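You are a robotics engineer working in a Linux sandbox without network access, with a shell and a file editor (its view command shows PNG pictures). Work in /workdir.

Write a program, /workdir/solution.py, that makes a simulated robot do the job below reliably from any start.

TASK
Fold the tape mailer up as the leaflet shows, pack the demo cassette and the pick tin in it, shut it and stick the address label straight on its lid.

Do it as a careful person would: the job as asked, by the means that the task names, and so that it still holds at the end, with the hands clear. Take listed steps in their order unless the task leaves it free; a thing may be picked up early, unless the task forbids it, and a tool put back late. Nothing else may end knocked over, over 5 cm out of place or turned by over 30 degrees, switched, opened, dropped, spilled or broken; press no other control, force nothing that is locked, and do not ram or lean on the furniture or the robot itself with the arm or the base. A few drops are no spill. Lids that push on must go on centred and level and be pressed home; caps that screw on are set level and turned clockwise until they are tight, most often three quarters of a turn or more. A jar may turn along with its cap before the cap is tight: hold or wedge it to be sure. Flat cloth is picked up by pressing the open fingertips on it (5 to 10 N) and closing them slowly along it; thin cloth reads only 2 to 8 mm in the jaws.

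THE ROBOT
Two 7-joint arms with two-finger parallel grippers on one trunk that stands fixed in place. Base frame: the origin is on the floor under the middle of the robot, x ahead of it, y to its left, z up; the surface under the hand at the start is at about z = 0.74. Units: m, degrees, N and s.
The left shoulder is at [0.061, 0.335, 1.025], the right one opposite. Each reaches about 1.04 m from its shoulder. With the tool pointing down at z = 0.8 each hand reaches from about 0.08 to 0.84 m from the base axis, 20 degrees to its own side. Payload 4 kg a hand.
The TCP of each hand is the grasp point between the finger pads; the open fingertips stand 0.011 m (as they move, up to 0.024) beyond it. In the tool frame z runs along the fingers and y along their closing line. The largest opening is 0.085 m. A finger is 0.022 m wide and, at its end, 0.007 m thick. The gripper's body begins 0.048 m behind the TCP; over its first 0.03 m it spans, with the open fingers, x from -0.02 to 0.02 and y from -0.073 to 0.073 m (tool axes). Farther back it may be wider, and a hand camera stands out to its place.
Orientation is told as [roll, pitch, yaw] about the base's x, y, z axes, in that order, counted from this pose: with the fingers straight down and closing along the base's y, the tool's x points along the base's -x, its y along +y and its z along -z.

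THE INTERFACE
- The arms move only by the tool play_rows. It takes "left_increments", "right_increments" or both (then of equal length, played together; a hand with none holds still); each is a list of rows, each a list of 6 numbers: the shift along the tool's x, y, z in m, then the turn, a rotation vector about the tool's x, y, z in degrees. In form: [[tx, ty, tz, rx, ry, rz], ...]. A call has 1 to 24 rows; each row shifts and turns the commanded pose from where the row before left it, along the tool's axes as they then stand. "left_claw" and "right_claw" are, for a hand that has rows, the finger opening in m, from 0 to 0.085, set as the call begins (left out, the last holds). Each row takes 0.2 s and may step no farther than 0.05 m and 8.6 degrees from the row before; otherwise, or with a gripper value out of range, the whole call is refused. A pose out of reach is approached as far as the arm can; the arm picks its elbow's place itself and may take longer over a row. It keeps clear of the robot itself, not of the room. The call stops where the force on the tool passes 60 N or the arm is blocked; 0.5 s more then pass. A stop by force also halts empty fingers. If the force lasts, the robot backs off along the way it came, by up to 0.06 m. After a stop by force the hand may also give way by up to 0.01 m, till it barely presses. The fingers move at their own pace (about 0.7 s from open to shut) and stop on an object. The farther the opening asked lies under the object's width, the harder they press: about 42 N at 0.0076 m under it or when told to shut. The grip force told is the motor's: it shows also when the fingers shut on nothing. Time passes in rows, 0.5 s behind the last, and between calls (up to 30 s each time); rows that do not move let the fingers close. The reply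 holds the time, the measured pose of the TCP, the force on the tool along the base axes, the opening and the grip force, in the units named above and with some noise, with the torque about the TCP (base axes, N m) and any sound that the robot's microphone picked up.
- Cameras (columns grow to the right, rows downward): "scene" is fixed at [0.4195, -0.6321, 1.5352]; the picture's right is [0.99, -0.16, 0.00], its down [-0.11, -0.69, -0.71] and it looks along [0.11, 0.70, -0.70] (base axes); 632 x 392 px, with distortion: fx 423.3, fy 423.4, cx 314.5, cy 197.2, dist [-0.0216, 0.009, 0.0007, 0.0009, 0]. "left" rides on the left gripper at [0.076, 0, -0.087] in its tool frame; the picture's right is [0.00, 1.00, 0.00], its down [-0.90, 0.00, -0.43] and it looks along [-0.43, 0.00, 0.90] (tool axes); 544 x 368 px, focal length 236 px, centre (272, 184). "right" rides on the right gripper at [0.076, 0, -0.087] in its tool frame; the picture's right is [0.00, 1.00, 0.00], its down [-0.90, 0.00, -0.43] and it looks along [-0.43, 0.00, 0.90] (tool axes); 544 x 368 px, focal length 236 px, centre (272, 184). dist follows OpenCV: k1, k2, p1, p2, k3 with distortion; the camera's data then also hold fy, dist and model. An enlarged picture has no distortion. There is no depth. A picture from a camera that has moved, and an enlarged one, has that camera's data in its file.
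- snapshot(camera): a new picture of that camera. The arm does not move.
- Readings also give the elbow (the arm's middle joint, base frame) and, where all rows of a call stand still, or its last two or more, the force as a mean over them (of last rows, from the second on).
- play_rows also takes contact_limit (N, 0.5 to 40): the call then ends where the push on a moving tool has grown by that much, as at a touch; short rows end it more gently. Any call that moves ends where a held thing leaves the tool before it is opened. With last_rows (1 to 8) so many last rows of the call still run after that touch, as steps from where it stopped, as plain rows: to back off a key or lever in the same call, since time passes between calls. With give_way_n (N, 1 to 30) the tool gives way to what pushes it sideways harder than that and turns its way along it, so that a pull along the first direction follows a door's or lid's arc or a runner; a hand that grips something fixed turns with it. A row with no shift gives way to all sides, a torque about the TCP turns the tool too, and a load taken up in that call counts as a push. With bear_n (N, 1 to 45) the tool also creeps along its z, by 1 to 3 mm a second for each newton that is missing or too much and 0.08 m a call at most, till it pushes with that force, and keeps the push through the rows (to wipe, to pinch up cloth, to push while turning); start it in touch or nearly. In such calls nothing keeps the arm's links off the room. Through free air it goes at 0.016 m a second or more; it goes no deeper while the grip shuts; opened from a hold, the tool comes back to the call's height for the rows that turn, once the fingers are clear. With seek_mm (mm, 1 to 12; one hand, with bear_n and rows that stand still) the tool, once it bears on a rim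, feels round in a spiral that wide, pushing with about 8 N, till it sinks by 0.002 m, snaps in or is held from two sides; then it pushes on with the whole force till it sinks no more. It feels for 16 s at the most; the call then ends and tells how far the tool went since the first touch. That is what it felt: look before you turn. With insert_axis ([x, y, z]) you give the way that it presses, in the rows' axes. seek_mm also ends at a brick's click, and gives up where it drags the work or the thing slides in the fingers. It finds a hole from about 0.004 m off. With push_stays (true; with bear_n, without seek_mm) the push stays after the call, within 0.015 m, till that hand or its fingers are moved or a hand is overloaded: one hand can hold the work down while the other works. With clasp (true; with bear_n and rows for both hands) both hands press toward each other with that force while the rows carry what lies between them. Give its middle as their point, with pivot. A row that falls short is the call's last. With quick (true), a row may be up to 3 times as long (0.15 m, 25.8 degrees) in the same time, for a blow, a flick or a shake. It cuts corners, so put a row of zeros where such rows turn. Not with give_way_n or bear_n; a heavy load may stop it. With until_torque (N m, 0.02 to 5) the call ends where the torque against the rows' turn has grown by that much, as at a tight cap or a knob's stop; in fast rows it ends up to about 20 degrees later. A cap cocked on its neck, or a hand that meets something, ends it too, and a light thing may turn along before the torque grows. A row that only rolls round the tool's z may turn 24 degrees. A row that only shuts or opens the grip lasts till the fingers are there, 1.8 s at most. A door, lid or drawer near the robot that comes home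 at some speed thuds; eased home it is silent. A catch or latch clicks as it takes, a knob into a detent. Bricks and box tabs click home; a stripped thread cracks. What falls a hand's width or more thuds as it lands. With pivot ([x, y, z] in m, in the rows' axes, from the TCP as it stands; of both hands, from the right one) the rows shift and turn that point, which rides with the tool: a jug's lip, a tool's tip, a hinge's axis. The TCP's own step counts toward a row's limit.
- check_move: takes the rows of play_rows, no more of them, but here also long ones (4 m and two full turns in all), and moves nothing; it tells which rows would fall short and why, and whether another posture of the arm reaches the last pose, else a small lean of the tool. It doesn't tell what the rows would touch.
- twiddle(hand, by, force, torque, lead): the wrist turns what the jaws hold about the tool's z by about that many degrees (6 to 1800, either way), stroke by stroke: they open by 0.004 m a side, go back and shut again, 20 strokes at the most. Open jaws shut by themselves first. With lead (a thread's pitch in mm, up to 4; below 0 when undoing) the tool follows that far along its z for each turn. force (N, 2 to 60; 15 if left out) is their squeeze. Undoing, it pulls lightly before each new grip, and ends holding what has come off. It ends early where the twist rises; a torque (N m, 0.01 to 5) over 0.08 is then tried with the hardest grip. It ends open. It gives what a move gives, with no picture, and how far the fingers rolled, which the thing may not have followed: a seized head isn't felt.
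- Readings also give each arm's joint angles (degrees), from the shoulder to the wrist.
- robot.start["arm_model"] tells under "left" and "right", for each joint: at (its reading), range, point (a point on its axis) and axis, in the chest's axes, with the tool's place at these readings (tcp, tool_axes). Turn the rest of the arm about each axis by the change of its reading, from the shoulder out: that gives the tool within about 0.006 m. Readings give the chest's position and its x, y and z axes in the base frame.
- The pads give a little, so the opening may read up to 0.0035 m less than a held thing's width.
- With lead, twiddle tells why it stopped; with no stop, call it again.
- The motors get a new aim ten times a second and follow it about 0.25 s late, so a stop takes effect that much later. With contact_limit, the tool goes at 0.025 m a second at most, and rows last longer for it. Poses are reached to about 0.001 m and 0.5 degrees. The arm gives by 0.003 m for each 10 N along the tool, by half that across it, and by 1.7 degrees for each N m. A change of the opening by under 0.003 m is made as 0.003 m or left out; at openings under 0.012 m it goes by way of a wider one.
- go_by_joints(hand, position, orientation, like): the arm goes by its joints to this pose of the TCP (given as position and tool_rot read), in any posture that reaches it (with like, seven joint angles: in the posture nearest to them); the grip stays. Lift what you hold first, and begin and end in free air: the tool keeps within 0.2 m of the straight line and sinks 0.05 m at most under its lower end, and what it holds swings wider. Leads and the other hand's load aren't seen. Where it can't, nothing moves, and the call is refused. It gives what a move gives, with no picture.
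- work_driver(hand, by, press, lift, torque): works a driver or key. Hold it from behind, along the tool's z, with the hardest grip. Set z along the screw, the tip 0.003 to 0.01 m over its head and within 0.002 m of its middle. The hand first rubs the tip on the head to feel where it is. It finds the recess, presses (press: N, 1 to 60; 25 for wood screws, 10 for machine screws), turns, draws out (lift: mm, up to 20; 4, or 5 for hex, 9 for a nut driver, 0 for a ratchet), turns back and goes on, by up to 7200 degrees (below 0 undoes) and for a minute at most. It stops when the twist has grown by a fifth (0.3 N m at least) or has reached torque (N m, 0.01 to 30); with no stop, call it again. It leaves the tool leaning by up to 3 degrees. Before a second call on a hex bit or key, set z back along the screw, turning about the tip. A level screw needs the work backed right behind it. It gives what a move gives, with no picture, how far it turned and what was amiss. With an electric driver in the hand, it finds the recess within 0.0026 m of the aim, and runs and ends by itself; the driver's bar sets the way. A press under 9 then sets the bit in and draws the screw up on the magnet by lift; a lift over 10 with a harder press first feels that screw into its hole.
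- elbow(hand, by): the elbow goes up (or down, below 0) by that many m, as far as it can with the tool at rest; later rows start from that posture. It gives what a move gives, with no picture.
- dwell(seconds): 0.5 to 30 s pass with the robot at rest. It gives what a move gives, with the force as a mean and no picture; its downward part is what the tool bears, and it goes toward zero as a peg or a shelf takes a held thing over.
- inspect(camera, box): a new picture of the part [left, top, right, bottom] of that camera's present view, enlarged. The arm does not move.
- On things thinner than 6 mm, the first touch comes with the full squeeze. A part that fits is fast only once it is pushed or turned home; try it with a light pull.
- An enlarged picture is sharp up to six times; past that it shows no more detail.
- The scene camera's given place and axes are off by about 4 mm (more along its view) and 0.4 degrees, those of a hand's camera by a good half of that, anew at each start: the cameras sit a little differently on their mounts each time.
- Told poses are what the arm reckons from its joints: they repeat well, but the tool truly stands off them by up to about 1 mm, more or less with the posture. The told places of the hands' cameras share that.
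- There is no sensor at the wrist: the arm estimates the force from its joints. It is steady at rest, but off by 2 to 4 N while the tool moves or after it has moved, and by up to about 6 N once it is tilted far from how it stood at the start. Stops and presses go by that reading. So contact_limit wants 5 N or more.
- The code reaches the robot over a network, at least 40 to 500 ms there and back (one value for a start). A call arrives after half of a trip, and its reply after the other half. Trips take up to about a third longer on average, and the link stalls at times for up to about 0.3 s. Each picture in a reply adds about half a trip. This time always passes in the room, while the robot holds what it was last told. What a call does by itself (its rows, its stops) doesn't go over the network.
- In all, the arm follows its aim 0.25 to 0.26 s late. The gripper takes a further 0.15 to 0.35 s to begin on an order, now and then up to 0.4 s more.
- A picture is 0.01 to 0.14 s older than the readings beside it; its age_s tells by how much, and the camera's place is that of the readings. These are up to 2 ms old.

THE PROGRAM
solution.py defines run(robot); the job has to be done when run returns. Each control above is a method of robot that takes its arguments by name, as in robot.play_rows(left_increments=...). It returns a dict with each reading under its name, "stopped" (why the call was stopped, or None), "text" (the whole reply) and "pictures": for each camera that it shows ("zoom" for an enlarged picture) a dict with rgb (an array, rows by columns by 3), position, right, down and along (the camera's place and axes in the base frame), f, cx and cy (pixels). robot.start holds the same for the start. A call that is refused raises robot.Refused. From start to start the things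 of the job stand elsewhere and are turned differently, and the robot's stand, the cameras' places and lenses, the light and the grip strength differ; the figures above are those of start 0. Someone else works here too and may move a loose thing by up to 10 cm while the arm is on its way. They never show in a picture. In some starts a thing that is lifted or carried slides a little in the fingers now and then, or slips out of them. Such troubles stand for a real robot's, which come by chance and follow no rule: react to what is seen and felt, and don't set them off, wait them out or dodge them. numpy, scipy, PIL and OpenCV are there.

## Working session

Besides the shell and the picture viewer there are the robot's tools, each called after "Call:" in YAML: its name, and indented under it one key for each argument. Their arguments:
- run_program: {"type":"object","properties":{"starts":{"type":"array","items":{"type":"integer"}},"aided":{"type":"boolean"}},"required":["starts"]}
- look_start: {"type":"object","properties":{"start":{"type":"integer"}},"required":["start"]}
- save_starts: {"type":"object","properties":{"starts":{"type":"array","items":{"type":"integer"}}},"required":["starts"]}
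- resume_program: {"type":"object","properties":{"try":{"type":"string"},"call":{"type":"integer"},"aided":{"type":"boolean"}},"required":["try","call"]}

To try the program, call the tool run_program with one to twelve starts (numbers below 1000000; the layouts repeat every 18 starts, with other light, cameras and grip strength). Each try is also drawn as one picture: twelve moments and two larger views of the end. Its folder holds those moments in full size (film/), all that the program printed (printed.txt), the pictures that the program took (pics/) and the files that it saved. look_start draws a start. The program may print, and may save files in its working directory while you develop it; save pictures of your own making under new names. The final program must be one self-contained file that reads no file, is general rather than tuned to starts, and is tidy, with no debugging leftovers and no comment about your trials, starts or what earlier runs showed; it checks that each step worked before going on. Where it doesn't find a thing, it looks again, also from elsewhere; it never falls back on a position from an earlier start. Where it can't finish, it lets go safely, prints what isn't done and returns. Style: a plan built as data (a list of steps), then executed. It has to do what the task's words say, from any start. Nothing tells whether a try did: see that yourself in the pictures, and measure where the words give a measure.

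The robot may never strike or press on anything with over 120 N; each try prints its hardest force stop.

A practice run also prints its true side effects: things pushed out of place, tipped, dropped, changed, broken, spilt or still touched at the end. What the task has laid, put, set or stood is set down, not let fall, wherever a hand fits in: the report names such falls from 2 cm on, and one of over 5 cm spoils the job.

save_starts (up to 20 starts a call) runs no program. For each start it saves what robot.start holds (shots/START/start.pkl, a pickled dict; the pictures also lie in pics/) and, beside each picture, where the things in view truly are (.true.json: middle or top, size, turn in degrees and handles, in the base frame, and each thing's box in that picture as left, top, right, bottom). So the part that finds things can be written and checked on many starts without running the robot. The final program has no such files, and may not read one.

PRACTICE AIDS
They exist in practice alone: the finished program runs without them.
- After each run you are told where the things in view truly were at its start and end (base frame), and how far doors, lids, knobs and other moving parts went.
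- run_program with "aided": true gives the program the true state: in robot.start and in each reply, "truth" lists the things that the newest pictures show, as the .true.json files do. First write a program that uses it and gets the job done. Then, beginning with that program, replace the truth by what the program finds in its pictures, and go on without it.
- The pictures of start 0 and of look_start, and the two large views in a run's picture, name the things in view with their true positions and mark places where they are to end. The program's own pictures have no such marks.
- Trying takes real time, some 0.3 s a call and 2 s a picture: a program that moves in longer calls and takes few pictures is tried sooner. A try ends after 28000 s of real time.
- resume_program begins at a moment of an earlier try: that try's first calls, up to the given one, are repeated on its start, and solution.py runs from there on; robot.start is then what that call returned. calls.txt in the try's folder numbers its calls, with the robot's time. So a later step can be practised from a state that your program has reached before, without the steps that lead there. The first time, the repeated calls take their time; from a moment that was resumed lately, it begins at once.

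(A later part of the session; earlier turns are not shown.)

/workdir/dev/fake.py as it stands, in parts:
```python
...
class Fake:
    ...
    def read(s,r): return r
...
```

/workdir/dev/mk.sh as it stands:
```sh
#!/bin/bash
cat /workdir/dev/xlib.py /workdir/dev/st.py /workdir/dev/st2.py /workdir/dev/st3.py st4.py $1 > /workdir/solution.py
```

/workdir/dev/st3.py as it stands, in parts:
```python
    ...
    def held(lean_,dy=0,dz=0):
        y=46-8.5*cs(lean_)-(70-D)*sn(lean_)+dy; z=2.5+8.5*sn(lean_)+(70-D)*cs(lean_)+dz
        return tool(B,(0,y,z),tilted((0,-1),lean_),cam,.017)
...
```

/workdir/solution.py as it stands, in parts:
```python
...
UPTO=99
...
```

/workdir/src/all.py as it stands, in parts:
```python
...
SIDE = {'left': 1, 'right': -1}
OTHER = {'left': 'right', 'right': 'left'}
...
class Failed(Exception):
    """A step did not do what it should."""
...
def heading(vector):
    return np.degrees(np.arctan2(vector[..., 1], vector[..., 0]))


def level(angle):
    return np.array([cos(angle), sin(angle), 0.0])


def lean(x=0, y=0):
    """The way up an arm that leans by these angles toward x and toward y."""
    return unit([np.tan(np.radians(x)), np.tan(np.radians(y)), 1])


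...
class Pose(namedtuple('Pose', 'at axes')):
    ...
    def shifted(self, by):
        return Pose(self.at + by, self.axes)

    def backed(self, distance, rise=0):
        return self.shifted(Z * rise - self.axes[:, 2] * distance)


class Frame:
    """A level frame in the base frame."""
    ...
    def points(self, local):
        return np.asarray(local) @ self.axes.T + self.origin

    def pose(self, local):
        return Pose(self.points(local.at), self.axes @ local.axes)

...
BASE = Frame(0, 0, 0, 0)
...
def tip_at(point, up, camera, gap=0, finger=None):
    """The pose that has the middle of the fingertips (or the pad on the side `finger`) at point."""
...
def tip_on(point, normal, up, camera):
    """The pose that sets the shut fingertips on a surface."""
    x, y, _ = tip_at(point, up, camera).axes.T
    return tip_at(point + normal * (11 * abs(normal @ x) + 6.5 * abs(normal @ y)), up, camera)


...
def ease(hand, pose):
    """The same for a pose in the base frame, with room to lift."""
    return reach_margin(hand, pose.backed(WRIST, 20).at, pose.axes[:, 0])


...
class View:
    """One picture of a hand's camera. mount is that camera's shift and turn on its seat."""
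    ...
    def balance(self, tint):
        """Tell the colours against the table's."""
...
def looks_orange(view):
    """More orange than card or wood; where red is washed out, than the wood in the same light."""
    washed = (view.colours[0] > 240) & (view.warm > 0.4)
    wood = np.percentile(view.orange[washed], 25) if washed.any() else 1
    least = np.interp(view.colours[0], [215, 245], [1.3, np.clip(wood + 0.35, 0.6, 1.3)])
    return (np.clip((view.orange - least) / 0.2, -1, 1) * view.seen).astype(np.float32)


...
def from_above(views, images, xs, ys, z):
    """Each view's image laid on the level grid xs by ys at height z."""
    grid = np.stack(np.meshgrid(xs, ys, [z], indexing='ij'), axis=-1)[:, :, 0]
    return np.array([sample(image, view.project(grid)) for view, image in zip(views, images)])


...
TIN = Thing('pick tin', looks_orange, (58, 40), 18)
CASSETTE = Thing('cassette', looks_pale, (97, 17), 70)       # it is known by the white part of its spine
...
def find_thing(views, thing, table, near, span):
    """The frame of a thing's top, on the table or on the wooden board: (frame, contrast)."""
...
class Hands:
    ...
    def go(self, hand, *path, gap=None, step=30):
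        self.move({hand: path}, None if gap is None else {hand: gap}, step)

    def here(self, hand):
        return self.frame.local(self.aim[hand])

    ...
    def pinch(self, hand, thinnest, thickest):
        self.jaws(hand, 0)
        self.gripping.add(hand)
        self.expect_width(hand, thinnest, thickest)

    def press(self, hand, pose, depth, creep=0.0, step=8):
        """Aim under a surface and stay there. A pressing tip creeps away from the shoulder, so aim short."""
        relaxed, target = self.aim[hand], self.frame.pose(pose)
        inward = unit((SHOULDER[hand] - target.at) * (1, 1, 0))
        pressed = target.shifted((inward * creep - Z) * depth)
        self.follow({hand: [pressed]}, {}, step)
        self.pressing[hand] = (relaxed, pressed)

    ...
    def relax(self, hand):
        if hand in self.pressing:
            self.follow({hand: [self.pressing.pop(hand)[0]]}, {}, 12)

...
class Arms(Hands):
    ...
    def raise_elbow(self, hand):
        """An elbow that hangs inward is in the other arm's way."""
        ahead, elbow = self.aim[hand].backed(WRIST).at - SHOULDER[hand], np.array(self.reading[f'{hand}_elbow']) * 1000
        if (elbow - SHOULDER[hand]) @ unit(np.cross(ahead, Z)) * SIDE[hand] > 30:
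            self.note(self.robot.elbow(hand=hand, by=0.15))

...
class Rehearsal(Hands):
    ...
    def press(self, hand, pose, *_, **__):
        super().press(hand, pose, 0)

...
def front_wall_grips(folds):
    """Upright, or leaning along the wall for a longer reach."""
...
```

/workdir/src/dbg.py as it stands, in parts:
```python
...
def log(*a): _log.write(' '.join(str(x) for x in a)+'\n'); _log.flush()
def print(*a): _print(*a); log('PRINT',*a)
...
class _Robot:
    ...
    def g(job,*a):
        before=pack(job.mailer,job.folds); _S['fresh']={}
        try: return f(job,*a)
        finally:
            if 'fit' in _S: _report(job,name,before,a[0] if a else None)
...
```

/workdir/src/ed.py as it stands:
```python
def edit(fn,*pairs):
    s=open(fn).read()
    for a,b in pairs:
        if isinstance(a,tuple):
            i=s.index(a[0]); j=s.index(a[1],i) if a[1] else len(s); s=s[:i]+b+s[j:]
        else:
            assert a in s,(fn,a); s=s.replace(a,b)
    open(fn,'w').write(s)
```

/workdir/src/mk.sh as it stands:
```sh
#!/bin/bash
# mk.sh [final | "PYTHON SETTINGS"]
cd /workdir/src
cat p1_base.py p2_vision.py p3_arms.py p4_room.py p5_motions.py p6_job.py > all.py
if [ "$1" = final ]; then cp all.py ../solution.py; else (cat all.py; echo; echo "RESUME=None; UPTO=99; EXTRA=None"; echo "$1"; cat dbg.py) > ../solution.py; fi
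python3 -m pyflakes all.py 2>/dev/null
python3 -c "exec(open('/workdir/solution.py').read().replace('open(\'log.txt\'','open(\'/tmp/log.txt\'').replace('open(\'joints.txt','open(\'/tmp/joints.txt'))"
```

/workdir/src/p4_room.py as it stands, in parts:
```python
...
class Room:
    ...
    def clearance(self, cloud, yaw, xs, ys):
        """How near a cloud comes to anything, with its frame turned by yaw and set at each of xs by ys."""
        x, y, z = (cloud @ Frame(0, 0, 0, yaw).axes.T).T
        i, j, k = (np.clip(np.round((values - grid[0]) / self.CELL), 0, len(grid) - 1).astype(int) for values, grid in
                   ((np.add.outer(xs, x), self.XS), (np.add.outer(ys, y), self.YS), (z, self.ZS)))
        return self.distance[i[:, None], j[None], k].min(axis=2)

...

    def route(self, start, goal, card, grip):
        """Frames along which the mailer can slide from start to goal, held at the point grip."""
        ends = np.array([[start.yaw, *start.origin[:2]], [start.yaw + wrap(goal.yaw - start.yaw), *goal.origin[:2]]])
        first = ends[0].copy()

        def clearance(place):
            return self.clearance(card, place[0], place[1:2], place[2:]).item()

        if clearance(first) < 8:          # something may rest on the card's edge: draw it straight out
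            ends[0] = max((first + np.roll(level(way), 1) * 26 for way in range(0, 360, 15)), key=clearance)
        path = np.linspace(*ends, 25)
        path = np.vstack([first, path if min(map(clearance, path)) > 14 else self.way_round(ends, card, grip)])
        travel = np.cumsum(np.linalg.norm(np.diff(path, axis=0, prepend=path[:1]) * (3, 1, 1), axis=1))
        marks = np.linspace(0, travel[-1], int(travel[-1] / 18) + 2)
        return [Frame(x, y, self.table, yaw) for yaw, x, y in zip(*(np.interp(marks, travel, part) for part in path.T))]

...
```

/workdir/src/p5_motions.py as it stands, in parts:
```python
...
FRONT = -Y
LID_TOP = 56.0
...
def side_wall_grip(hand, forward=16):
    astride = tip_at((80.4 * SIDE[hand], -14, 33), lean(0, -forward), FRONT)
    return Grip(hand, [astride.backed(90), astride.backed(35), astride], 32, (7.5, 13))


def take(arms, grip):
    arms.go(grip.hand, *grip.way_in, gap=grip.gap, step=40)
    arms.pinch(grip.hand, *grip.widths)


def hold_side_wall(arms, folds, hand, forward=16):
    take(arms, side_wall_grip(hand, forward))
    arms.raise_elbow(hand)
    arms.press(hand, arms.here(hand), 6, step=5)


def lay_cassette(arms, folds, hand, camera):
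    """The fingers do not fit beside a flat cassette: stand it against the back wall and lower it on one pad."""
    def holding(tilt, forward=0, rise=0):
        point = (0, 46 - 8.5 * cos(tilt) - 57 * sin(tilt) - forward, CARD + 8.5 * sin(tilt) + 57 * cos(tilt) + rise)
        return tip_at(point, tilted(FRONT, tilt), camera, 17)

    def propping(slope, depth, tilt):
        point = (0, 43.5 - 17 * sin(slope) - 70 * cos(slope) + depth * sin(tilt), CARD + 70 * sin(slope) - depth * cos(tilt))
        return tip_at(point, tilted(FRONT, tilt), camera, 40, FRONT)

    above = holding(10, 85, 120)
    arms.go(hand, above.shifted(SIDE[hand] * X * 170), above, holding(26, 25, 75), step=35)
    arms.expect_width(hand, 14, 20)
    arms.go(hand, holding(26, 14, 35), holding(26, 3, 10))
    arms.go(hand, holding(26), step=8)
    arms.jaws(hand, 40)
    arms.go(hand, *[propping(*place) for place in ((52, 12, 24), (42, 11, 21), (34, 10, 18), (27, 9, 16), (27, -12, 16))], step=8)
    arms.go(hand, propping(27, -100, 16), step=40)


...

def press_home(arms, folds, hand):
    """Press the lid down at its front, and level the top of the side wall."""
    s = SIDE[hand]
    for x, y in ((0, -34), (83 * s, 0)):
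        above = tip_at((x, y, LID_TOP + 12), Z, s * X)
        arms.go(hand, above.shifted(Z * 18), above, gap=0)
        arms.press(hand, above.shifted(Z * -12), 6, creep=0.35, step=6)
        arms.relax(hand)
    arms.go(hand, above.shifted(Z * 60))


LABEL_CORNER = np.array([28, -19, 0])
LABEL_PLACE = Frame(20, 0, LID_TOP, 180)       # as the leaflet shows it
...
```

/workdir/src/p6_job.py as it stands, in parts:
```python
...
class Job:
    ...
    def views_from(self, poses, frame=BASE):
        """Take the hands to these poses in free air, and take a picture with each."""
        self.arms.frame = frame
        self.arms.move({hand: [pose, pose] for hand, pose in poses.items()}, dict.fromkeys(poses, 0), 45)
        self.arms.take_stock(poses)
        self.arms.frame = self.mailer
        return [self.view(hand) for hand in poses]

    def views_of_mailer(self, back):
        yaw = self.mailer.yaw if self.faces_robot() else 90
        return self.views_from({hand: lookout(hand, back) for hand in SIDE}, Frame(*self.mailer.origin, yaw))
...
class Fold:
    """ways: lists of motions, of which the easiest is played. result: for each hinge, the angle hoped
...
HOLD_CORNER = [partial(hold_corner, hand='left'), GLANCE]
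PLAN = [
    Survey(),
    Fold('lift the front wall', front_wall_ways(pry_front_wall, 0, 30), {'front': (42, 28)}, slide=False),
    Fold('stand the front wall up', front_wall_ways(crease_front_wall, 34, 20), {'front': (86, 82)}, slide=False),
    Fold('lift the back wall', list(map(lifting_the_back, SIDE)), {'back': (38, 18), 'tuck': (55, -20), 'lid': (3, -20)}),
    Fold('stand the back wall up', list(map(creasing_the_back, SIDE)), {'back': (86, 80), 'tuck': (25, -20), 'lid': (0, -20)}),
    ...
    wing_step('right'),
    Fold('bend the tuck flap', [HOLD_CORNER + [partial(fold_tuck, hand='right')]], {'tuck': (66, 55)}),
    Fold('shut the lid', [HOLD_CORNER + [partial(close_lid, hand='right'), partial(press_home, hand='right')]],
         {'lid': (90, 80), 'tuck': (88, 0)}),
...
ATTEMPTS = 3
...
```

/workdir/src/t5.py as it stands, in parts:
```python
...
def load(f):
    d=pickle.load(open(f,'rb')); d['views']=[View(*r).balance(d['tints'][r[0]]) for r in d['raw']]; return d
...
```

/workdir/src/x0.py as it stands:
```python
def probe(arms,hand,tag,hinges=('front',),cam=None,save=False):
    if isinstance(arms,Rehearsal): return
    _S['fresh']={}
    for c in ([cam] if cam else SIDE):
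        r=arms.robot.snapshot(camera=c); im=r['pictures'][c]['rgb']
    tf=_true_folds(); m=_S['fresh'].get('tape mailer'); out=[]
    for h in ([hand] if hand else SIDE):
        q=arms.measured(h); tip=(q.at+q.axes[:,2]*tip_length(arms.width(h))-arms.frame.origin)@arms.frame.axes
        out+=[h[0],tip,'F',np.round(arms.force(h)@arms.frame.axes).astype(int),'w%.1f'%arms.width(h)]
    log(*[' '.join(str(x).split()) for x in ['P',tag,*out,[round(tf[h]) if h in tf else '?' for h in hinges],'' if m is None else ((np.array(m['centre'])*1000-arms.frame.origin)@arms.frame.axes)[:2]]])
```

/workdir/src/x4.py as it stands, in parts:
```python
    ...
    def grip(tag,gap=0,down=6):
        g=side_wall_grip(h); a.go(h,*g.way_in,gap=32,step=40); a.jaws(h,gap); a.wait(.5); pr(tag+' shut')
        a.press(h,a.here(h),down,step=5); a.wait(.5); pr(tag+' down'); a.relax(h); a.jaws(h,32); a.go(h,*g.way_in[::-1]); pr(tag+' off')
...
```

```bash
cd /workdir/src; cat > /tmp/e.py <<'EOF'
from ed import edit
edit('p5_motions.py',
(("def take(arms, grip):","def lay_cassette("),
'''def take(arms, grip):
    arms.go(grip.hand, *grip.way_in, gap=grip.gap, step=40)
    arms.pinch(grip.hand, *grip.widths)


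def seat_side(arms, folds, hand, forward=16):
    """Each pinch draws a side's tab a little out of its slot, so press it home before the side is held."""
    on = tip_on(np.array([79.5 * SIDE[hand], -14, 56]), Z, lean(0, -forward), FRONT)
    arms.go(hand, on.backed(70), on.shifted(Z * 8), gap=0, step=40)
    arms.press(hand, on, 11, creep=0.35, step=6)
    arms.relax(hand)
    arms.go(hand, on.backed(70), gap=32)


def hold_side_wall(arms, folds, hand, forward=16):
    seat_side(arms, folds, hand, forward)
    take(arms, side_wall_grip(hand, forward))
    arms.raise_elbow(hand)
    arms.press(hand, arms.here(hand), 6, step=5)


'''),
(("def press_home(arms, folds, hand):","LABEL_CORNER = "),
'''def press_lid(arms, folds, hand):
    """Press the lid down at its front."""
    on = tip_at((0, -34, LID_TOP), Z, SIDE[hand] * X)
    arms.go(hand, on.shifted(Z * 30), on.shifted(Z * 12), gap=0)
    arms.press(hand, on, 6, creep=0.35, step=6)
    arms.relax(hand)
    arms.go(hand, on.shifted(Z * 70))


'''))
edit('p6_job.py',
("""            arms.frame = self.mailer
            take(arms, grip)
""","""            arms.frame = self.mailer
            if self.locked_sides:
                seat_side(arms, self.folds, grip.hand)
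            take(arms, grip)
"""),
("    Fold('bend the tuck flap', [HOLD_CORNER + [partial(fold_tuck, hand='right')]], {'tuck': (66, 55)}),",
 "    Fold('bend the tuck flap', [[partial(seat_side, hand='left'), *HOLD_CORNER, partial(fold_tuck, hand='right')]], {'tuck': (66, 55)}),"),
("[HOLD_CORNER + [partial(close_lid, hand='right'), partial(press_home, hand='right')]]","[[*HOLD_CORNER, partial(close_lid, hand='right'), partial(press_lid, hand='right')]]"),
)
edit('p4_room.py',
("""            ends[0] = max((first + np.roll(level(way), 1) * 26 for way in range(0, 360, 15)), key=clearance)
""","""            out = self.way_out(start.points(card))
            ends[0] = max((first + np.roll(level(out + aside), 1) * 26 for aside in (0, -15, 15, -30, 30)), key=clearance)
"""),
("    def route(self, start, goal, card, grip):",
'''    def way_out(self, points):
        """The heading from the middle of what these points come nearest to, through the place where they do."""
        taken = np.argwhere(self.distance[:, :, 0] < 0) * self.CELL + (self.XS[0], self.YS[0])
        gaps = spatial.cKDTree(taken).query(points[:, :2])[0]
        offsets = points[gaps < gaps.min() + 5, :2].mean(axis=0) - taken
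        return heading(offsets[np.argsort(np.linalg.norm(offsets, axis=1))[:500]].mean(axis=0))

    def route(self, start, goal, card, grip):'''))
EOF
PYTHONPATH=. python3 /tmp/e.py && ./mk.sh "UPTO=99"; grep -h "slide to" /workdir/runs/094_start{60,56,61}/log.txt | head -0; for s in 60 56 61; do grep -m1 "slide to" /workdir/runs/094_start$s/log.txt; done
```

```text
  slide to [712.  132.  741.1] 90.0
  slide to [676.  132.  740.7] 90.0
  slide to [640.  120.  739.5] 90.0
```

```bash
cd /workdir/src; sed -i 's/out = self.way_out(start.points(card))/out = self.way_out(start.points(card[card[:, 2] < 12]))/' p4_room.py; ./mk.sh "UPTO=99"; for s in "60 712 132" "56 676 132" "61 640 120"; do set -- $s; python3 t20.py 094_start$1 3 $2 $3 90 | cut -c1-330; echo; cp /tmp/a.png /tmp/r$1.png; done; python3 -c "
import cv2,numpy as np
ims=[cv2.resize(cv2.imread('/tmp/r%d.png'%k),None,fx=.6,fy=.6) for k in(60,56,61)]
cv2.imwrite('/tmp/a.png',np.hstack(ims))"
```

```text
(625 95 269 -5) (607 92 269 -5) (599 81 270 -3) (592 73 274 9) (584 73 280 9) (577 75 285 9) (573 78 291 15) (574 79 297 21) (578 77 302 27) (584 73 308 28) (592 67 312 33) (599 59 317 35) (606 49 322 39) (609 38 326 45) (610 28 331 48) (610 19 336 40) (610 10 341 39) (610 2 347 40) (610 -4 352 34) (610 -8 358 39) (610 -9 364 45

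(471 201 241 -9) (479 185 241 9) (487 177 238 21) (494 175 232 32) (501 174 227 56) (508 172 221 78) (515 170 216 100) (522 169 210 83) (529 167 205 75) (536 165 200 69) (543 164 194 63) (550 162 189 63) (557 160 183 63) (564 159 178 63) (571 157 172 58) (578 155 167 57) (585 154 161 51) (592 152 156 48) (599 150 150 51) (606 14

(493 165 240 3) (500 148 240 14) (502 140 237 31) (500 140 231 41) (500 142 225 56) (500 145 219 69) (502 149 214 63) (504 153 208 52) (507 157 203 48) (509 159 197 45) (510 160 191 45) (510 160 185 45) (510 160 179 45) (511 160 174 45) (514 159 168 39) (520 156 162 43) (528 151 157 45) (535 144 153 43) (543 137 148 48) (550 130
```

View /tmp/a.png

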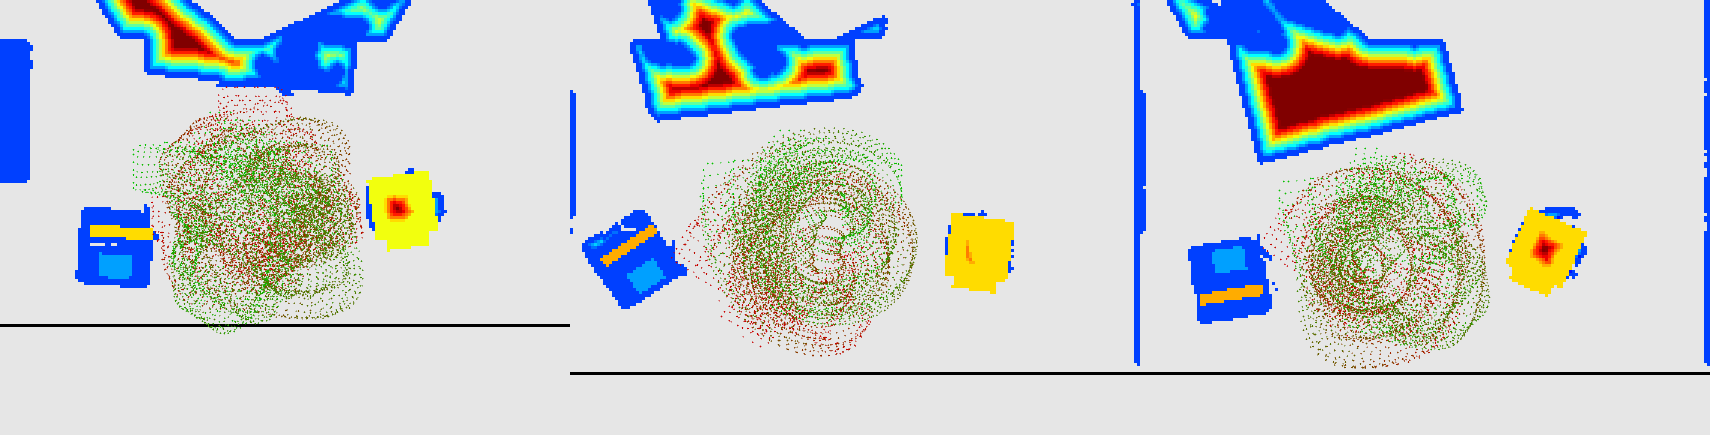

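```bash
cd /workdir/src; ls /workdir/runs/094_start60/pics | head -20; cat t21.py | head -20; python3 - <<'EOF'
import pickle,cv2,numpy as np
exec(open('all.py').read())
d=pickle.load(open('/workdir/runs/094_start60/look004.pkl','rb'))
views=[View(*r).balance(d['tints'][r[0]]) for r in d['raw']]
xs,ys=np.arange(1050,350,-1.),np.arange(600,-400,-1.)
S=from_above(views,[v.seen for v in views],xs,ys,741)
im=np.stack([from_above(views,[v.colours[k]*v.seen for v in views],xs,ys,741).sum(0)/np.maximum(S.sum(0),.1) for k in(2,1,0)],-1)
cv2.imwrite('/tmp/a.png',im)
print({k:(np.round(np.array(t['centre'])*1000),t.get('size'),t.get('yaw')) for k,t in d['truth'].items() if 'now' not in t})
EOF
```

```text
000_left.json
000_left.png
000_right.json
000_right.png
000_scene.json
000_scene.png
002_left.json
002_left.png
003_right.json
003_right.png
006_left.json
006_left.png
007_right.json
007_right.png
009_left.json
009_left.png
010_right.json
010_right.png
013_left.json
013_left.png
# rebuild room.pkl of runs with the present code
import sys,pickle
exec(open('/workdir/src/all.py').read())
for run in sys.argv[1:]:
    d=pickle.load(open('/workdir/runs/%s/look004.pkl'%run,'rb')); st=pickle.load(open('/workdir/runs/%s/state01.pkl'%run,'rb'))
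    views=[View(*r).balance(d['tints'][r[0]]) for r in d['raw']]
    tin,cassette,label=(Frame(*v) for v in st['things'])
    room=Room(views,unpack(st['values'])[0],[(tin, TIN.size), (cassette, (121, 17)), (label, LABEL.size),(Frame(*label.points(Y * 55), label.yaw), (120, 118))])
    pickle.dump({**room.__dict__,'distance':room.distance.astype(np.float16)},open('/workdir/runs/%s/room.pkl'%run,'wb'))[ WARN:0@2.513] global loadsave.cpp:1063 imwrite_ Unsupported depth image for selected encoder is fallbacked to CV_8U.
Traceback (most recent call last):
  File "<stdin>", line 9, in <module>
KeyError: 'centre'
```

View /tmp/a.png

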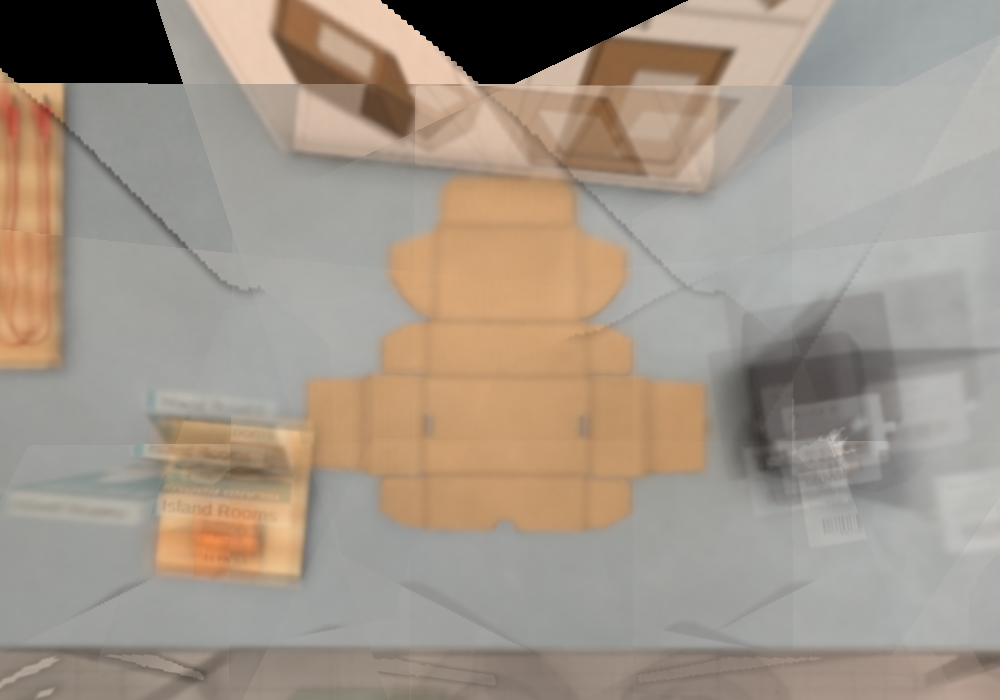

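```bash
cd /workdir/src; python3 - <<'EOF'
import pickle,numpy as np,glob
for f in sorted(glob.glob('/workdir/runs/094_start60/look0*.pkl'))[:14]:
    d=pickle.load(open(f,'rb'))
    print(f[-7:-4],d['tag'],np.round(d['values'][:4]),{k:(np.round(np.array(t['centre'])*1000).tolist(),round(t.get('yaw',0))) for k,t in d['truth'].items() if 'centre' in t and 'mailer' not in k and k!='address label' and 'feeder' not in k})
print([ (k,t) for k,t in pickle.load(open('/workdir/runs/094_start60/look004.pkl','rb'))['truth'].items() if 'now' not in t][:8])
EOF
grep -n "STEP" /workdir/runs/094_start60/log.txt | head -6
```

```text
004 survey [625.  95. 741. 269.] {'demo cassette': ([581.0, 360.0, 786.0], -95), 'pick tin': ([512.0, 366.0, 760.0], -95), 'order board': ([552.0, 363.0, 752.0], -95)}
005 glance [625.  93. 741. 269.] {'demo cassette': ([581.0, 360.0, 786.0], -95), 'pick tin': ([512.0, 366.0, 760.0], -95)}
006 look [625.  95. 741. 269.] {'demo cassette': ([582.0, 360.0, 786.0], -95), 'pick tin': ([512.0, 366.0, 760.0], -95), 'order board': ([552.0, 363.0, 752.0], -95)}
007 glance [624.  96. 741. 269.] {'demo cassette': ([582.0, 360.0, 786.0], -95), 'pick tin': ([512.0, 366.0, 760.0], -95)}
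008 look [625.  95. 741. 269.] {'demo cassette': ([582.0, 360.0, 786.0], -95), 'pick tin': ([512.0, 366.0, 760.0], -95), 'order board': ([552.0, 363.0, 752.0], -95)}
009 look [688. 119. 741. 444.] {'demo cassette': ([499.0, 329.0, 786.0], -142), 'pick tin': ([456.0, 384.0, 760.0], -142)}
010 look [712. 132. 741. 450.] {'demo cassette': ([499.0, 329.0, 786.0], -142), 'pick tin': ([456.0, 384.0, 760.0], -142)}
011 glance [712. 133. 741. 450.] {'demo cassette': ([499.0, 329.0, 786.0], -142), 'pick tin': ([456.0, 384.0, 760.0], -142)}
012 look [714. 133. 741. 450.] {'demo cassette': ([499.0, 329.0, 786.0], -142), 'pick tin': ([456.0, 384.0, 760.0], -142)}
013 look [721. 132. 741. 447.] {'demo cassette': ([499.0, 329.0, 786.0], -142), 'pick tin': ([456.0, 384.0, 760.0], -142)}
014 look [472.  12. 741. 451.] {'demo cassette': ([499.0, 329.0, 786.0], -142), 'pick tin': ([456.0, 384.0, 760.0], -142)}
015 glance [473.  12. 741. 451.] {'demo cassette': ([499.0, 329.0, 786.0], -142), 'pick tin': ([456.0, 384.0, 760.0], -142)}
016 look [473.  11. 741. 450.] {'demo cassette': ([499.0, 329.0, 786.0], -142), 'pick tin': ([456.0, 384.0, 760.0], -142)}
017 glance [473.  11. 741. 451.] {'demo cassette': ([499.0, 329.0, 786.0], -142), 'pick tin': ([456.0, 384.0, 760.0], -142)}
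[('tape mailer', {'name': 'tape mailer', 'centre': [0.624, 0.094, 0.742], 'size': [0.166, 0.098, 0.003], 'yaw': -90.0, 'tilt': 0, 'foot_top_z': [0.74, 0.743]}), ('demo cassette', {'name': 'demo cassette', 'centre': [0.581, 0.36, 0.786], 'size': [0.109, 0.017, 0.07], 'yaw': -95.0, 'tilt': 0, 'foot_top_z': [0.751, 0.822]}), ('tape mailer inside', {'name': 'tape mailer inside', 'top': [0.628, 0.094, 0.743], 'size': [0.122, 0.071], 'yaw': -90.0}), ('pick tin', {'name': 'pick tin', 'centre': [0.512, 0.366, 0.76], 'size': [0.058, 0.04, 0.018], 'yaw': -95.0, 'tilt': 0, 'foot_top_z': [0.751, 0.77]}), ('address label', {'name': 'address label', 'centre': [0.582, -0.218, 0.816], 'size': [0.08, 0.056, 0.0], 'yaw': -81.0, 'tilt': 0, 'foot_top_z': [0.815, 0.816]}), ('label feeder', {'name': 'label feeder', 'centre': [0.636, -0.209, 0.777], 'size': [0.12, 0.118, 0.075], 'yaw': -81.0, 'tilt': 0, 'foot_top_z': [0.74, 0.815]}), ('order board', {'name': 'order board', 'centre': [0.552, 0.363, 0.752], 'size': [0.14, 0.15, 0.023], 'yaw': -95.0, 'tilt': 0, 'foot_top_z': [0.74, 0.764]})]
1:STEP 0 find the things on the table call 0 t=0/0
7:STEP 1 lift the front wall call 15 t=14/39
15:STEP 2 stand the front wall up call 37 t=48/116
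20:STEP 3 lift the back wall call 55 t=76/192
35:STEP 4 stand the back wall up call 102 t=163/397
39:STEP 5 turn the left ears in call 117 t=194/468
```

```bash
cd /workdir/src; cat > x5.py <<'EOF'
RESUME=('094_start60',3); UPTO=None; ATTEMPTS=1
def _exp(job):
    a=job.arms; a.frame=job.mailer; m=job.mailer
    def pr(t):
        _S['fresh']={}; a.robot.snapshot(camera='scene')
        log('P',t,*[(k[:8],np.round(np.array(v['centre'])*1000).tolist(),v['yaw'],v['tilt']) for k,v in _S['fresh'].items() if k in('order board','tape mailer','pick tin') or 'leaflet' in k])
    grips=front_wall_grips(job.folds); grip=max(grips,key=lambda g:min(ease(g.hand,m.pose(g.way_in[-1])),60)-200*g.way_in[-1].axes[2,2])
    idle=OTHER[grip.hand]; a.frame=BASE; a.go(idle,tip_at((430,SIDE[idle]*450,980),Z,X),step=45); a.frame=m
    pr('start'); take(a,grip); pr('taken'); a.frame=BASE
    for d in (6,12,18,26,34):
        f=Frame(*(m.origin+level(-96)*d),m.yaw); a.go(grip.hand,f.pose(grip.way_in[-1].shifted(Z*.6)),step=22); pr('d%d'%d)
    raise Failed('stop')
PLAN[3].attempt=_exp; PLAN[3].done=lambda job:True
EOF
./mk.sh "$(cat x0.py x5.py)"
```

```text
(no output)
```

Call:
resume_program:
  try: "094_start60"
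  call: 55
  aided: true

```text
start 60: the program ran to its end; ended at 97 s after 19 calls; force stops 0; side effects: none; picture: runs/096_start60/film.png
truly, at the start (base frame, m): tape mailer middle [0.624, 0.094, 0.742], turned -90.0 degrees; demo cassette middle [0.581, 0.36, 0.786], turned -95.0 degrees; tape mailer inside top [0.628, 0.094, 0.743], turned -90.0 degrees; pick tin middle [0.512, 0.366, 0.76], turned -95.0 degrees; address label middle [0.582, -0.218, 0.816], turned -81.0 degrees; order board middle [0.552, 0.363, 0.752], turned -95.0 degrees; tape mailer left inner wall middle [0.625, 0.266, 0.742], turned to 0.0 degrees (shut 90.0, open 0.0); tape mailer left front ear middle [0.549, 0.196, 0.742], turned to -0.0 degrees (shut 90.0, open 0.0); tape mailer left wall top middle [0.625, 0.236, 0.742], turned to -0.0 degrees (shut 90.0, open 0.0); tape mailer left outer wall middle [0.625, 0.205, 0.742], turned to -0.0 degrees (shut 90.0, open 0.0); tape mailer right front ear middle [0.548, -0.006, 0.742], turned to 0.0 degrees (shut 90.0, open 0.0); tape mailer left back ear middle [0.7, 0.195, 0.742], turned to -0.0 degrees (shut 90.0, open 0.0); tape mailer front wall middle [0.547, 0.095, 0.742], turned to -0.0 degrees (shut 90.0, open 0.0); tape mailer right wall top middle [0.622, -0.048, 0.742], turned to -0.0 degrees (shut 90.0, open 0.0); tape mailer right inner wall middle [0.622, -0.078, 0.742], turned to 0.0 degrees (shut 90.0, open 0.0); tape mailer right outer wall middle [0.623, -0.017, 0.742], turned to -0.0 degrees (shut 90.0, open 0.0)
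truly, at the end (base frame, m): tape mailer middle [0.621, 0.061, 0.742], turned -90.0 degrees; demo cassette middle [0.578, 0.356, 0.786], turned -98.0 degrees; tape mailer inside top [0.625, 0.061, 0.743], turned -90.0 degrees; pick tin middle [0.508, 0.365, 0.76], turned -98.0 degrees; address label middle [0.582, -0.218, 0.816], turned -81.0 degrees; tape mailer front wall middle [0.569, 0.061, 0.769], turned to 83.4 degrees (shut 90.0, open 0.0); tape mailer right front ear middle [0.566, -0.04, 0.767], turned to -9.4 degrees (shut 90.0, open 0.0); tape mailer left front ear middle [0.566, 0.162, 0.767], turned to -9.4 degrees (shut 90.0, open 0.0); tape mailer right outer wall middle [0.621, -0.05, 0.742], turned to 0.1 degrees (shut 90.0, open 0.0); tape mailer back wall middle [0.698, 0.061, 0.741], turned to 0.1 degrees (shut 90.0, open 0.0); tape mailer right wall top middle [0.621, -0.081, 0.742], turned to -0.0 degrees (shut 90.0, open 0.0); tape mailer left outer wall middle [0.621, 0.172, 0.742], turned to 0.1 degrees (shut 90.0, open 0.0); tape mailer right back ear middle [0.696, -0.04, 0.742], turned to 0.1 degrees (shut 90.0, open 0.0); tape mailer right inner wall middle [0.621, -0.111, 0.742], turned to -0.0 degrees (shut 90.0, open 0.0); tape mailer left wall top middle [0.621, 0.203, 0.742], turned to -0.1 degrees (shut 90.0, open 0.0); tape mailer left back ear middle [0.696, 0.162, 0.742], turned to 0.0 degrees (shut 90.0, open 0.0)
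truly, parts that move: tape mailer left inner wall turns from 90 (shut) to 0 (open) degrees: 0 at the start, 0 to 0 on the way, -0 at the end; tape mailer left front ear turns from 90 (shut) to 0 (open) degrees: -0 at the start, -25.2 to -0 on the way, -9.4 at the end; tape mailer left wall top turns from 90 (shut) to 0 (open) degrees: -0 at the start, -0.1 to -0 on the way, -0.1 at the end; tape mailer left outer wall turns from 90 (shut) to 0 (open) degrees: -0 at the start, -0 to 0.1 on the way, 0.1 at the end; tape mailer right front ear turns from 90 (shut) to 0 (open) degrees: 0 at the start, -25.2 to 0 on the way, -9.4 at the end; tape mailer left back ear turns from 90 (shut) to 0 (open) degrees: -0 at the start, -0 to -0 on the way, 0 at the end; tape mailer front wall turns from 90 (shut) to 0 (open) degrees: -0 at the start, -0 to 145.4 on the way, 83.4 at the end; tape mailer right wall top turns from 90 (shut) to 0 (open) degrees: -0 at the start, -0 to -0 on the way, -0 at the end
lift the back wall: stop
Gave up (practice stop). Not done: stand the back wall up; turn the left ears in; roll the left side over its ears; turn the right ears in; roll the right side over its ears; pack the cassette; pack the pick tin; turn the left wing in; turn the right wing in; bend the tuck flap; shut the lid; stick the label on
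```

```bash
cat /workdir/runs/096_start60/log.txt | cut -c1-220
```

```text
STEP 3 lift the back wall call 55 t=77/151
P start ('tape mai', [624.0, 94.0, 741.0], -90.0, 0) ('pick tin', [512.0, 366.0, 760.0], -95.0, 0) ('order bo', [552.0, 363.0, 752.0], -95.0, 0)
   width left 3.2
P taken ('tape mai', [624.0, 94.0, 742.0], -90.0, 0) ('pick tin', [512.0, 366.0, 760.0], -95.0, 0)
P d6 ('tape mai', [624.0, 89.0, 742.0], -90.0, 0) ('pick tin', [510.0, 366.0, 760.0], -96.0, 0)
P d12 ('tape mai', [623.0, 83.0, 742.0], -90.0, 0) ('pick tin', [509.0, 366.0, 760.0], -98.0, 0)
P d18 ('tape mai', [623.0, 77.0, 742.0], -90.0, 0) ('pick tin', [508.0, 365.0, 760.0], -98.0, 0)
P d26 ('tape mai', [622.0, 69.0, 742.0], -90.0, 0) ('pick tin', [508.0, 365.0, 760.0], -98.0, 0)
P d34 ('tape mai', [621.0, 61.0, 742.0], -90.0, 0) ('pick tin', [508.0, 365.0, 760.0], -98.0, 0)
PRINT lift the back wall: stop
PRINT Gave up (practice stop). Not done: stand the back wall up; turn the left ears in; roll the left side over its ears; turn the right ears in; roll the right side over its ears; pack the cassette; pack the pick tin; t
END call 74 real 199
```

```bash
cd /workdir/src; cat > /tmp/e.py <<'EOF'
from ed import edit
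edit('p4_room.py',
(("    def way_out(self, points):","    def route(self"),
'''    def ways_out(self, points):
        """Headings that lead away from the smallest thing that these points touch, if they touch any."""
        things = ndimage.label(self.distance[:, :, 0] < 8)[0]
        cells = np.round((points[:, :2] - (self.XS[0], self.YS[0])) / self.CELL).astype(int)
        touched = things[tuple(cells.T)]
        if not touched.any():
            return []
        thing = min(set(touched) - {0}, key=lambda number: np.sum(things == number))
        away = heading(cells[touched == thing].mean(axis=0) - np.argwhere(things == thing).mean(axis=0))
        return away + np.array([0, -15, 15, -30, 30, -45, 45])

'''),
(("        if clearance(first) < 8: ","        path = np.linspace(*ends, 25)"),
'''        ways_out = self.ways_out(start.points(card[card[:, 2] < 12]))          # a thing may rest on the card's edge
        ends[0] = max((first + np.roll(level(way), 1) * 30 for way in ways_out), key=clearance, default=first)
'''))
EOF
PYTHONPATH=. python3 /tmp/e.py && ./mk.sh "UPTO=99"; for s in "60 712 132" "56 676 132" "61 640 120"; do set -- $s; python3 t20.py 094_start$1 3 $2 $3 90 | cut -c1-330; echo; cp /tmp/a.png /tmp/r$1.png; done; python3 t20.py 092_start60 3 712 132 90 | cut -c1-300; python3 -c "
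import cv2,numpy as np
ims=[cv2.resize(cv2.imread('/tmp/r%d.png'%k),None,fx=.6,fy=.6) for k in(60,56,61)]
cv2.imwrite('/tmp/a.png',np.hstack(ims))"
```

```text
(625 95 269 -5) (621 77 269 -10) (613 68 270 -3) (598 70 273 9) (588 72 278 9) (580 74 283 10) (574 77 289 14) (573 79 295 21) (576 78 300 27) (582 75 306 27) (589 69 311 34) (597 62 316 35) (604 52 320 39) (608 41 325 45) (610 31 330 52) (610 21 335 39) (610 13 340 34) (610 4 345 39) (610 -3 351 35) (610 -7 357 39) (610 -9 363 

(471 201 241 -9) (480 186 241 9) (488 175 239 21) (495 173 234 29) (501 172 229 51) (508 170 223 74) (515 169 218 95) (522 167 213 88) (528 166 207 76) (535 164 202 69) (542 162 197 63) (548 161 191 63) (555 159 186 63) (562 158 181 63) (569 156 175 62) (575 155 170 54) (582 153 165 51) (589 152 159 51) (595 150 154 51) (602 149

(493 165 240 3) (504 151 240 19) (511 140 238 33) (510 140 232 43) (510 140 226 58) (510 142 220 63) (510 145 215 57) (510 151 209 52) (510 156 204 48) (510 159 198 45) (510 160 192 45) (510 160 186 45) (510 160 180 45) (511 160 174 45) (514 159 169 39) (520 156 163 43) (527 151 158 45) (534 145 153 43) (542 138 148 46) (550 130

(625 95 269 -5) (621 77 269 -9) (613 68 269 -3) (599 70 266 3) (591 71 261 9) (587 73 255 19) (584 77 249 22) (585 84 244 21) (587 92 238 27) (589 101 233 34) (591 112 229 43) (594 123 224 51) (597 133 219 45) (599 140 214 39) (600 146 208 39) (600 149 202 33) (600 150 196 33) (600 150 190 33) (600 
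```

```bash
cd /workdir/src; cat > t25.py <<'EOF'
# joint tin + cassette margins in saved surveys
import sys,pickle,glob,time
exec(open('/workdir/src/all.py').read())
f=sys.argv[1]; d=pickle.load(open(f,'rb'))
views=[View(*r).balance(d['tints'][r[0]]) for r in d['raw']]; table=d['values'][2]; t0=time.time()
tins=sorted((find_thing(views,TIN,table,near,130) for near in itertools.product((350,600,850),range(-375,400,250))),key=lambda found:-found[1])
t=d['truth'].get('pick tin'); c=d['truth'].get('demo cassette'); o=f[14:26]
for tin,a in tins[:3]:
    cas,b=find_thing(views,CASSETTE,table,tin.origin,170)
    o+=' | %s %.2f+%.2f'%('?' if not t else 'T' if np.linalg.norm(tin.origin[:2]-np.array(t['centre'][:2])*1000)<10 else 'f',a,b)+('' if not c else 'T' if np.linalg.norm(cas.origin[:2]-np.array(c['centre'][:2])*1000)<15 else 'f')
print(o,'%.0fs'%(time.time()-t0))
EOF
ls /workdir/runs/0{89,92,94}*/look004.pkl /workdir/runs/084*/look004.pkl | xargs -P 4 -n 1 python3 t25.py 2>&1 | sort
```

```text
084_start38/ | T 0.55+0.41T | f 0.46+0.30f | f 0.26+0.41T 9s
084_start41/ | T 0.53+0.54T | T 0.53+0.54T | f 0.28+0.28f 9s
084_start44/ | f 0.42+0.47f | T 0.36+0.51T | T 0.36+0.51T 9s
084_start49/ | f 0.43+0.54f | f 0.36+0.43f | T 0.35+0.52T 9s
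089_start36/ | T 0.53+0.41T | f 0.42+0.46f | f 0.27+0.46f 8s
089_start37/ | T 0.43+0.40T | f 0.20+0.37f | f 0.17+0.42f 9s
089_start39/ | T 0.43+0.47T | f 0.38+0.19f | f 0.34+0.20f 8s
089_start40/ | f 0.47+0.23f | f 0.40+0.37f | T 0.39+0.51T 7s
089_start42/ | T 0.48+0.33T | f 0.18+0.31f | f 0.17+0.00f 8s
089_start43/ | T 0.58+0.55T | f 0.46+0.36f | f 0.30+0.36f 9s
092_start45/ | T 0.54+0.63T | f 0.26+0.23f | f 0.26+0.15f 8s
092_start46/ | f 0.29+0.14f | T 0.27+0.35f | f 0.25+0.25f 9s
092_start47/ | T 0.42+0.34T | f 0.34+0.19f | f 0.33+0.38f 8s
092_start48/ | f 0.47+0.13f | T 0.40+0.34T | T 0.40+0.34T 8s
092_start50/ | f 0.39+0.22f | T 0.38+0.37T | f 0.36+0.32f 9s
092_start51/ | T 0.49+0.31T | T 0.49+0.31T | f 0.44+0.40f 8s
092_start52/ | T 0.51+0.31T | f 0.26+0.17f | f 0.16+0.38f 8s
092_start53/ | T 0.47+0.41T | f 0.47+0.52f | f 0.46+0.09f 9s
092_start54/ | T 0.49+0.49T | f 0.30+0.23f | f 0.29+0.43f 8s
092_start57/ | T 0.38+0.45T | f 0.30+0.39f | f 0.20+0.32f 8s
092_start60/ | T 0.50+0.47T | f 0.25+0.47T | f 0.21+0.00f 8s
092_start61/ | T 0.61+0.59T | f 0.36+0.19f | f 0.21+0.18f 8s
094_start46/ | f 0.41+0.03f | f 0.36+0.18f | T 0.27+0.34f 9s
094_start52/ | T 0.52+0.31T | f 0.29+0.15f | f 0.17+0.38f 8s
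094_start53/ | T 0.47+0.43T | f 0.35+0.32f | f 0.33+0.38f 9s
094_start55/ | f 0.47+0.03f | T 0.44+0.64T | f 0.40+0.20f 8s
094_start56/ | T 0.50+0.48T | f 0.26+0.48T | f 0.21+0.50f 9s
094_start58/ | f 0.47+0.13f | f 0.47+0.14f | T 0.46+0.47T 8s
094_start59/ | f 0.44+0.17f | T 0.40+0.54T | T 0.40+0.54T 9s
094_start60/ | T 0.51+0.48T | f 0.26+0.48T | f 0.22+0.36f 9s
094_start61/ | T 0.61+0.58T | f 0.48+0.19f | f 0.09+0.19f 8s
094_start62/ | T 0.42+0.56T | T 0.42+0.56T | f 0.21+0.23f 8s
094_start66/ | T 0.48+0.56T | T 0.48+0.56T | f 0.47+0.22f 5s
094_start67/ | T 0.43+0.58T | f 0.38+0.50f | T 0.36+0.58T 4s
```

```bash
cd /workdir/src; cat > t26.py <<'EOF'
import sys,pickle
exec(open('/workdir/src/all.py').read())
rows=[]
for run in sys.argv[1:]:
    d=pickle.load(open('/workdir/runs/%s/look004.pkl'%run,'rb'))
    views=[View(*r).balance(d['tints'][r[0]]) for r in d['raw']]
    xs,ys=np.arange(1000,330,-2.),np.arange(760,0,-2.); z=769
    S=from_above(views,[v.seen for v in views],xs,ys,z)
    im=np.stack([from_above(views,[v.colours[k]*v.seen for v in views],xs,ys,z).sum(0)/np.maximum(S.sum(0),.1) for k in(2,1,0)],-1)
    E=from_above(views,[looks_orange(v) for v in views],xs,ys,z)
    ev=E.sum(0)/np.maximum(S.sum(0),1)
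    O=from_above(views,[v.orange*v.seen for v in views],xs,ys,z).sum(0)/np.maximum(S.sum(0),.1)
    g=lambda a:np.repeat(np.clip(a,0,255)[...,None],3,2)
    rows.append(np.hstack([im,g(ev*127+128),g(O*90),g(S.sum(0)*30)]))
cv2.imwrite('/tmp/a.png',np.vstack(rows).astype(np.uint8))
EOF
python3 t26.py 084_start44 094_start46 084_start49
```

```text
(no output)
```

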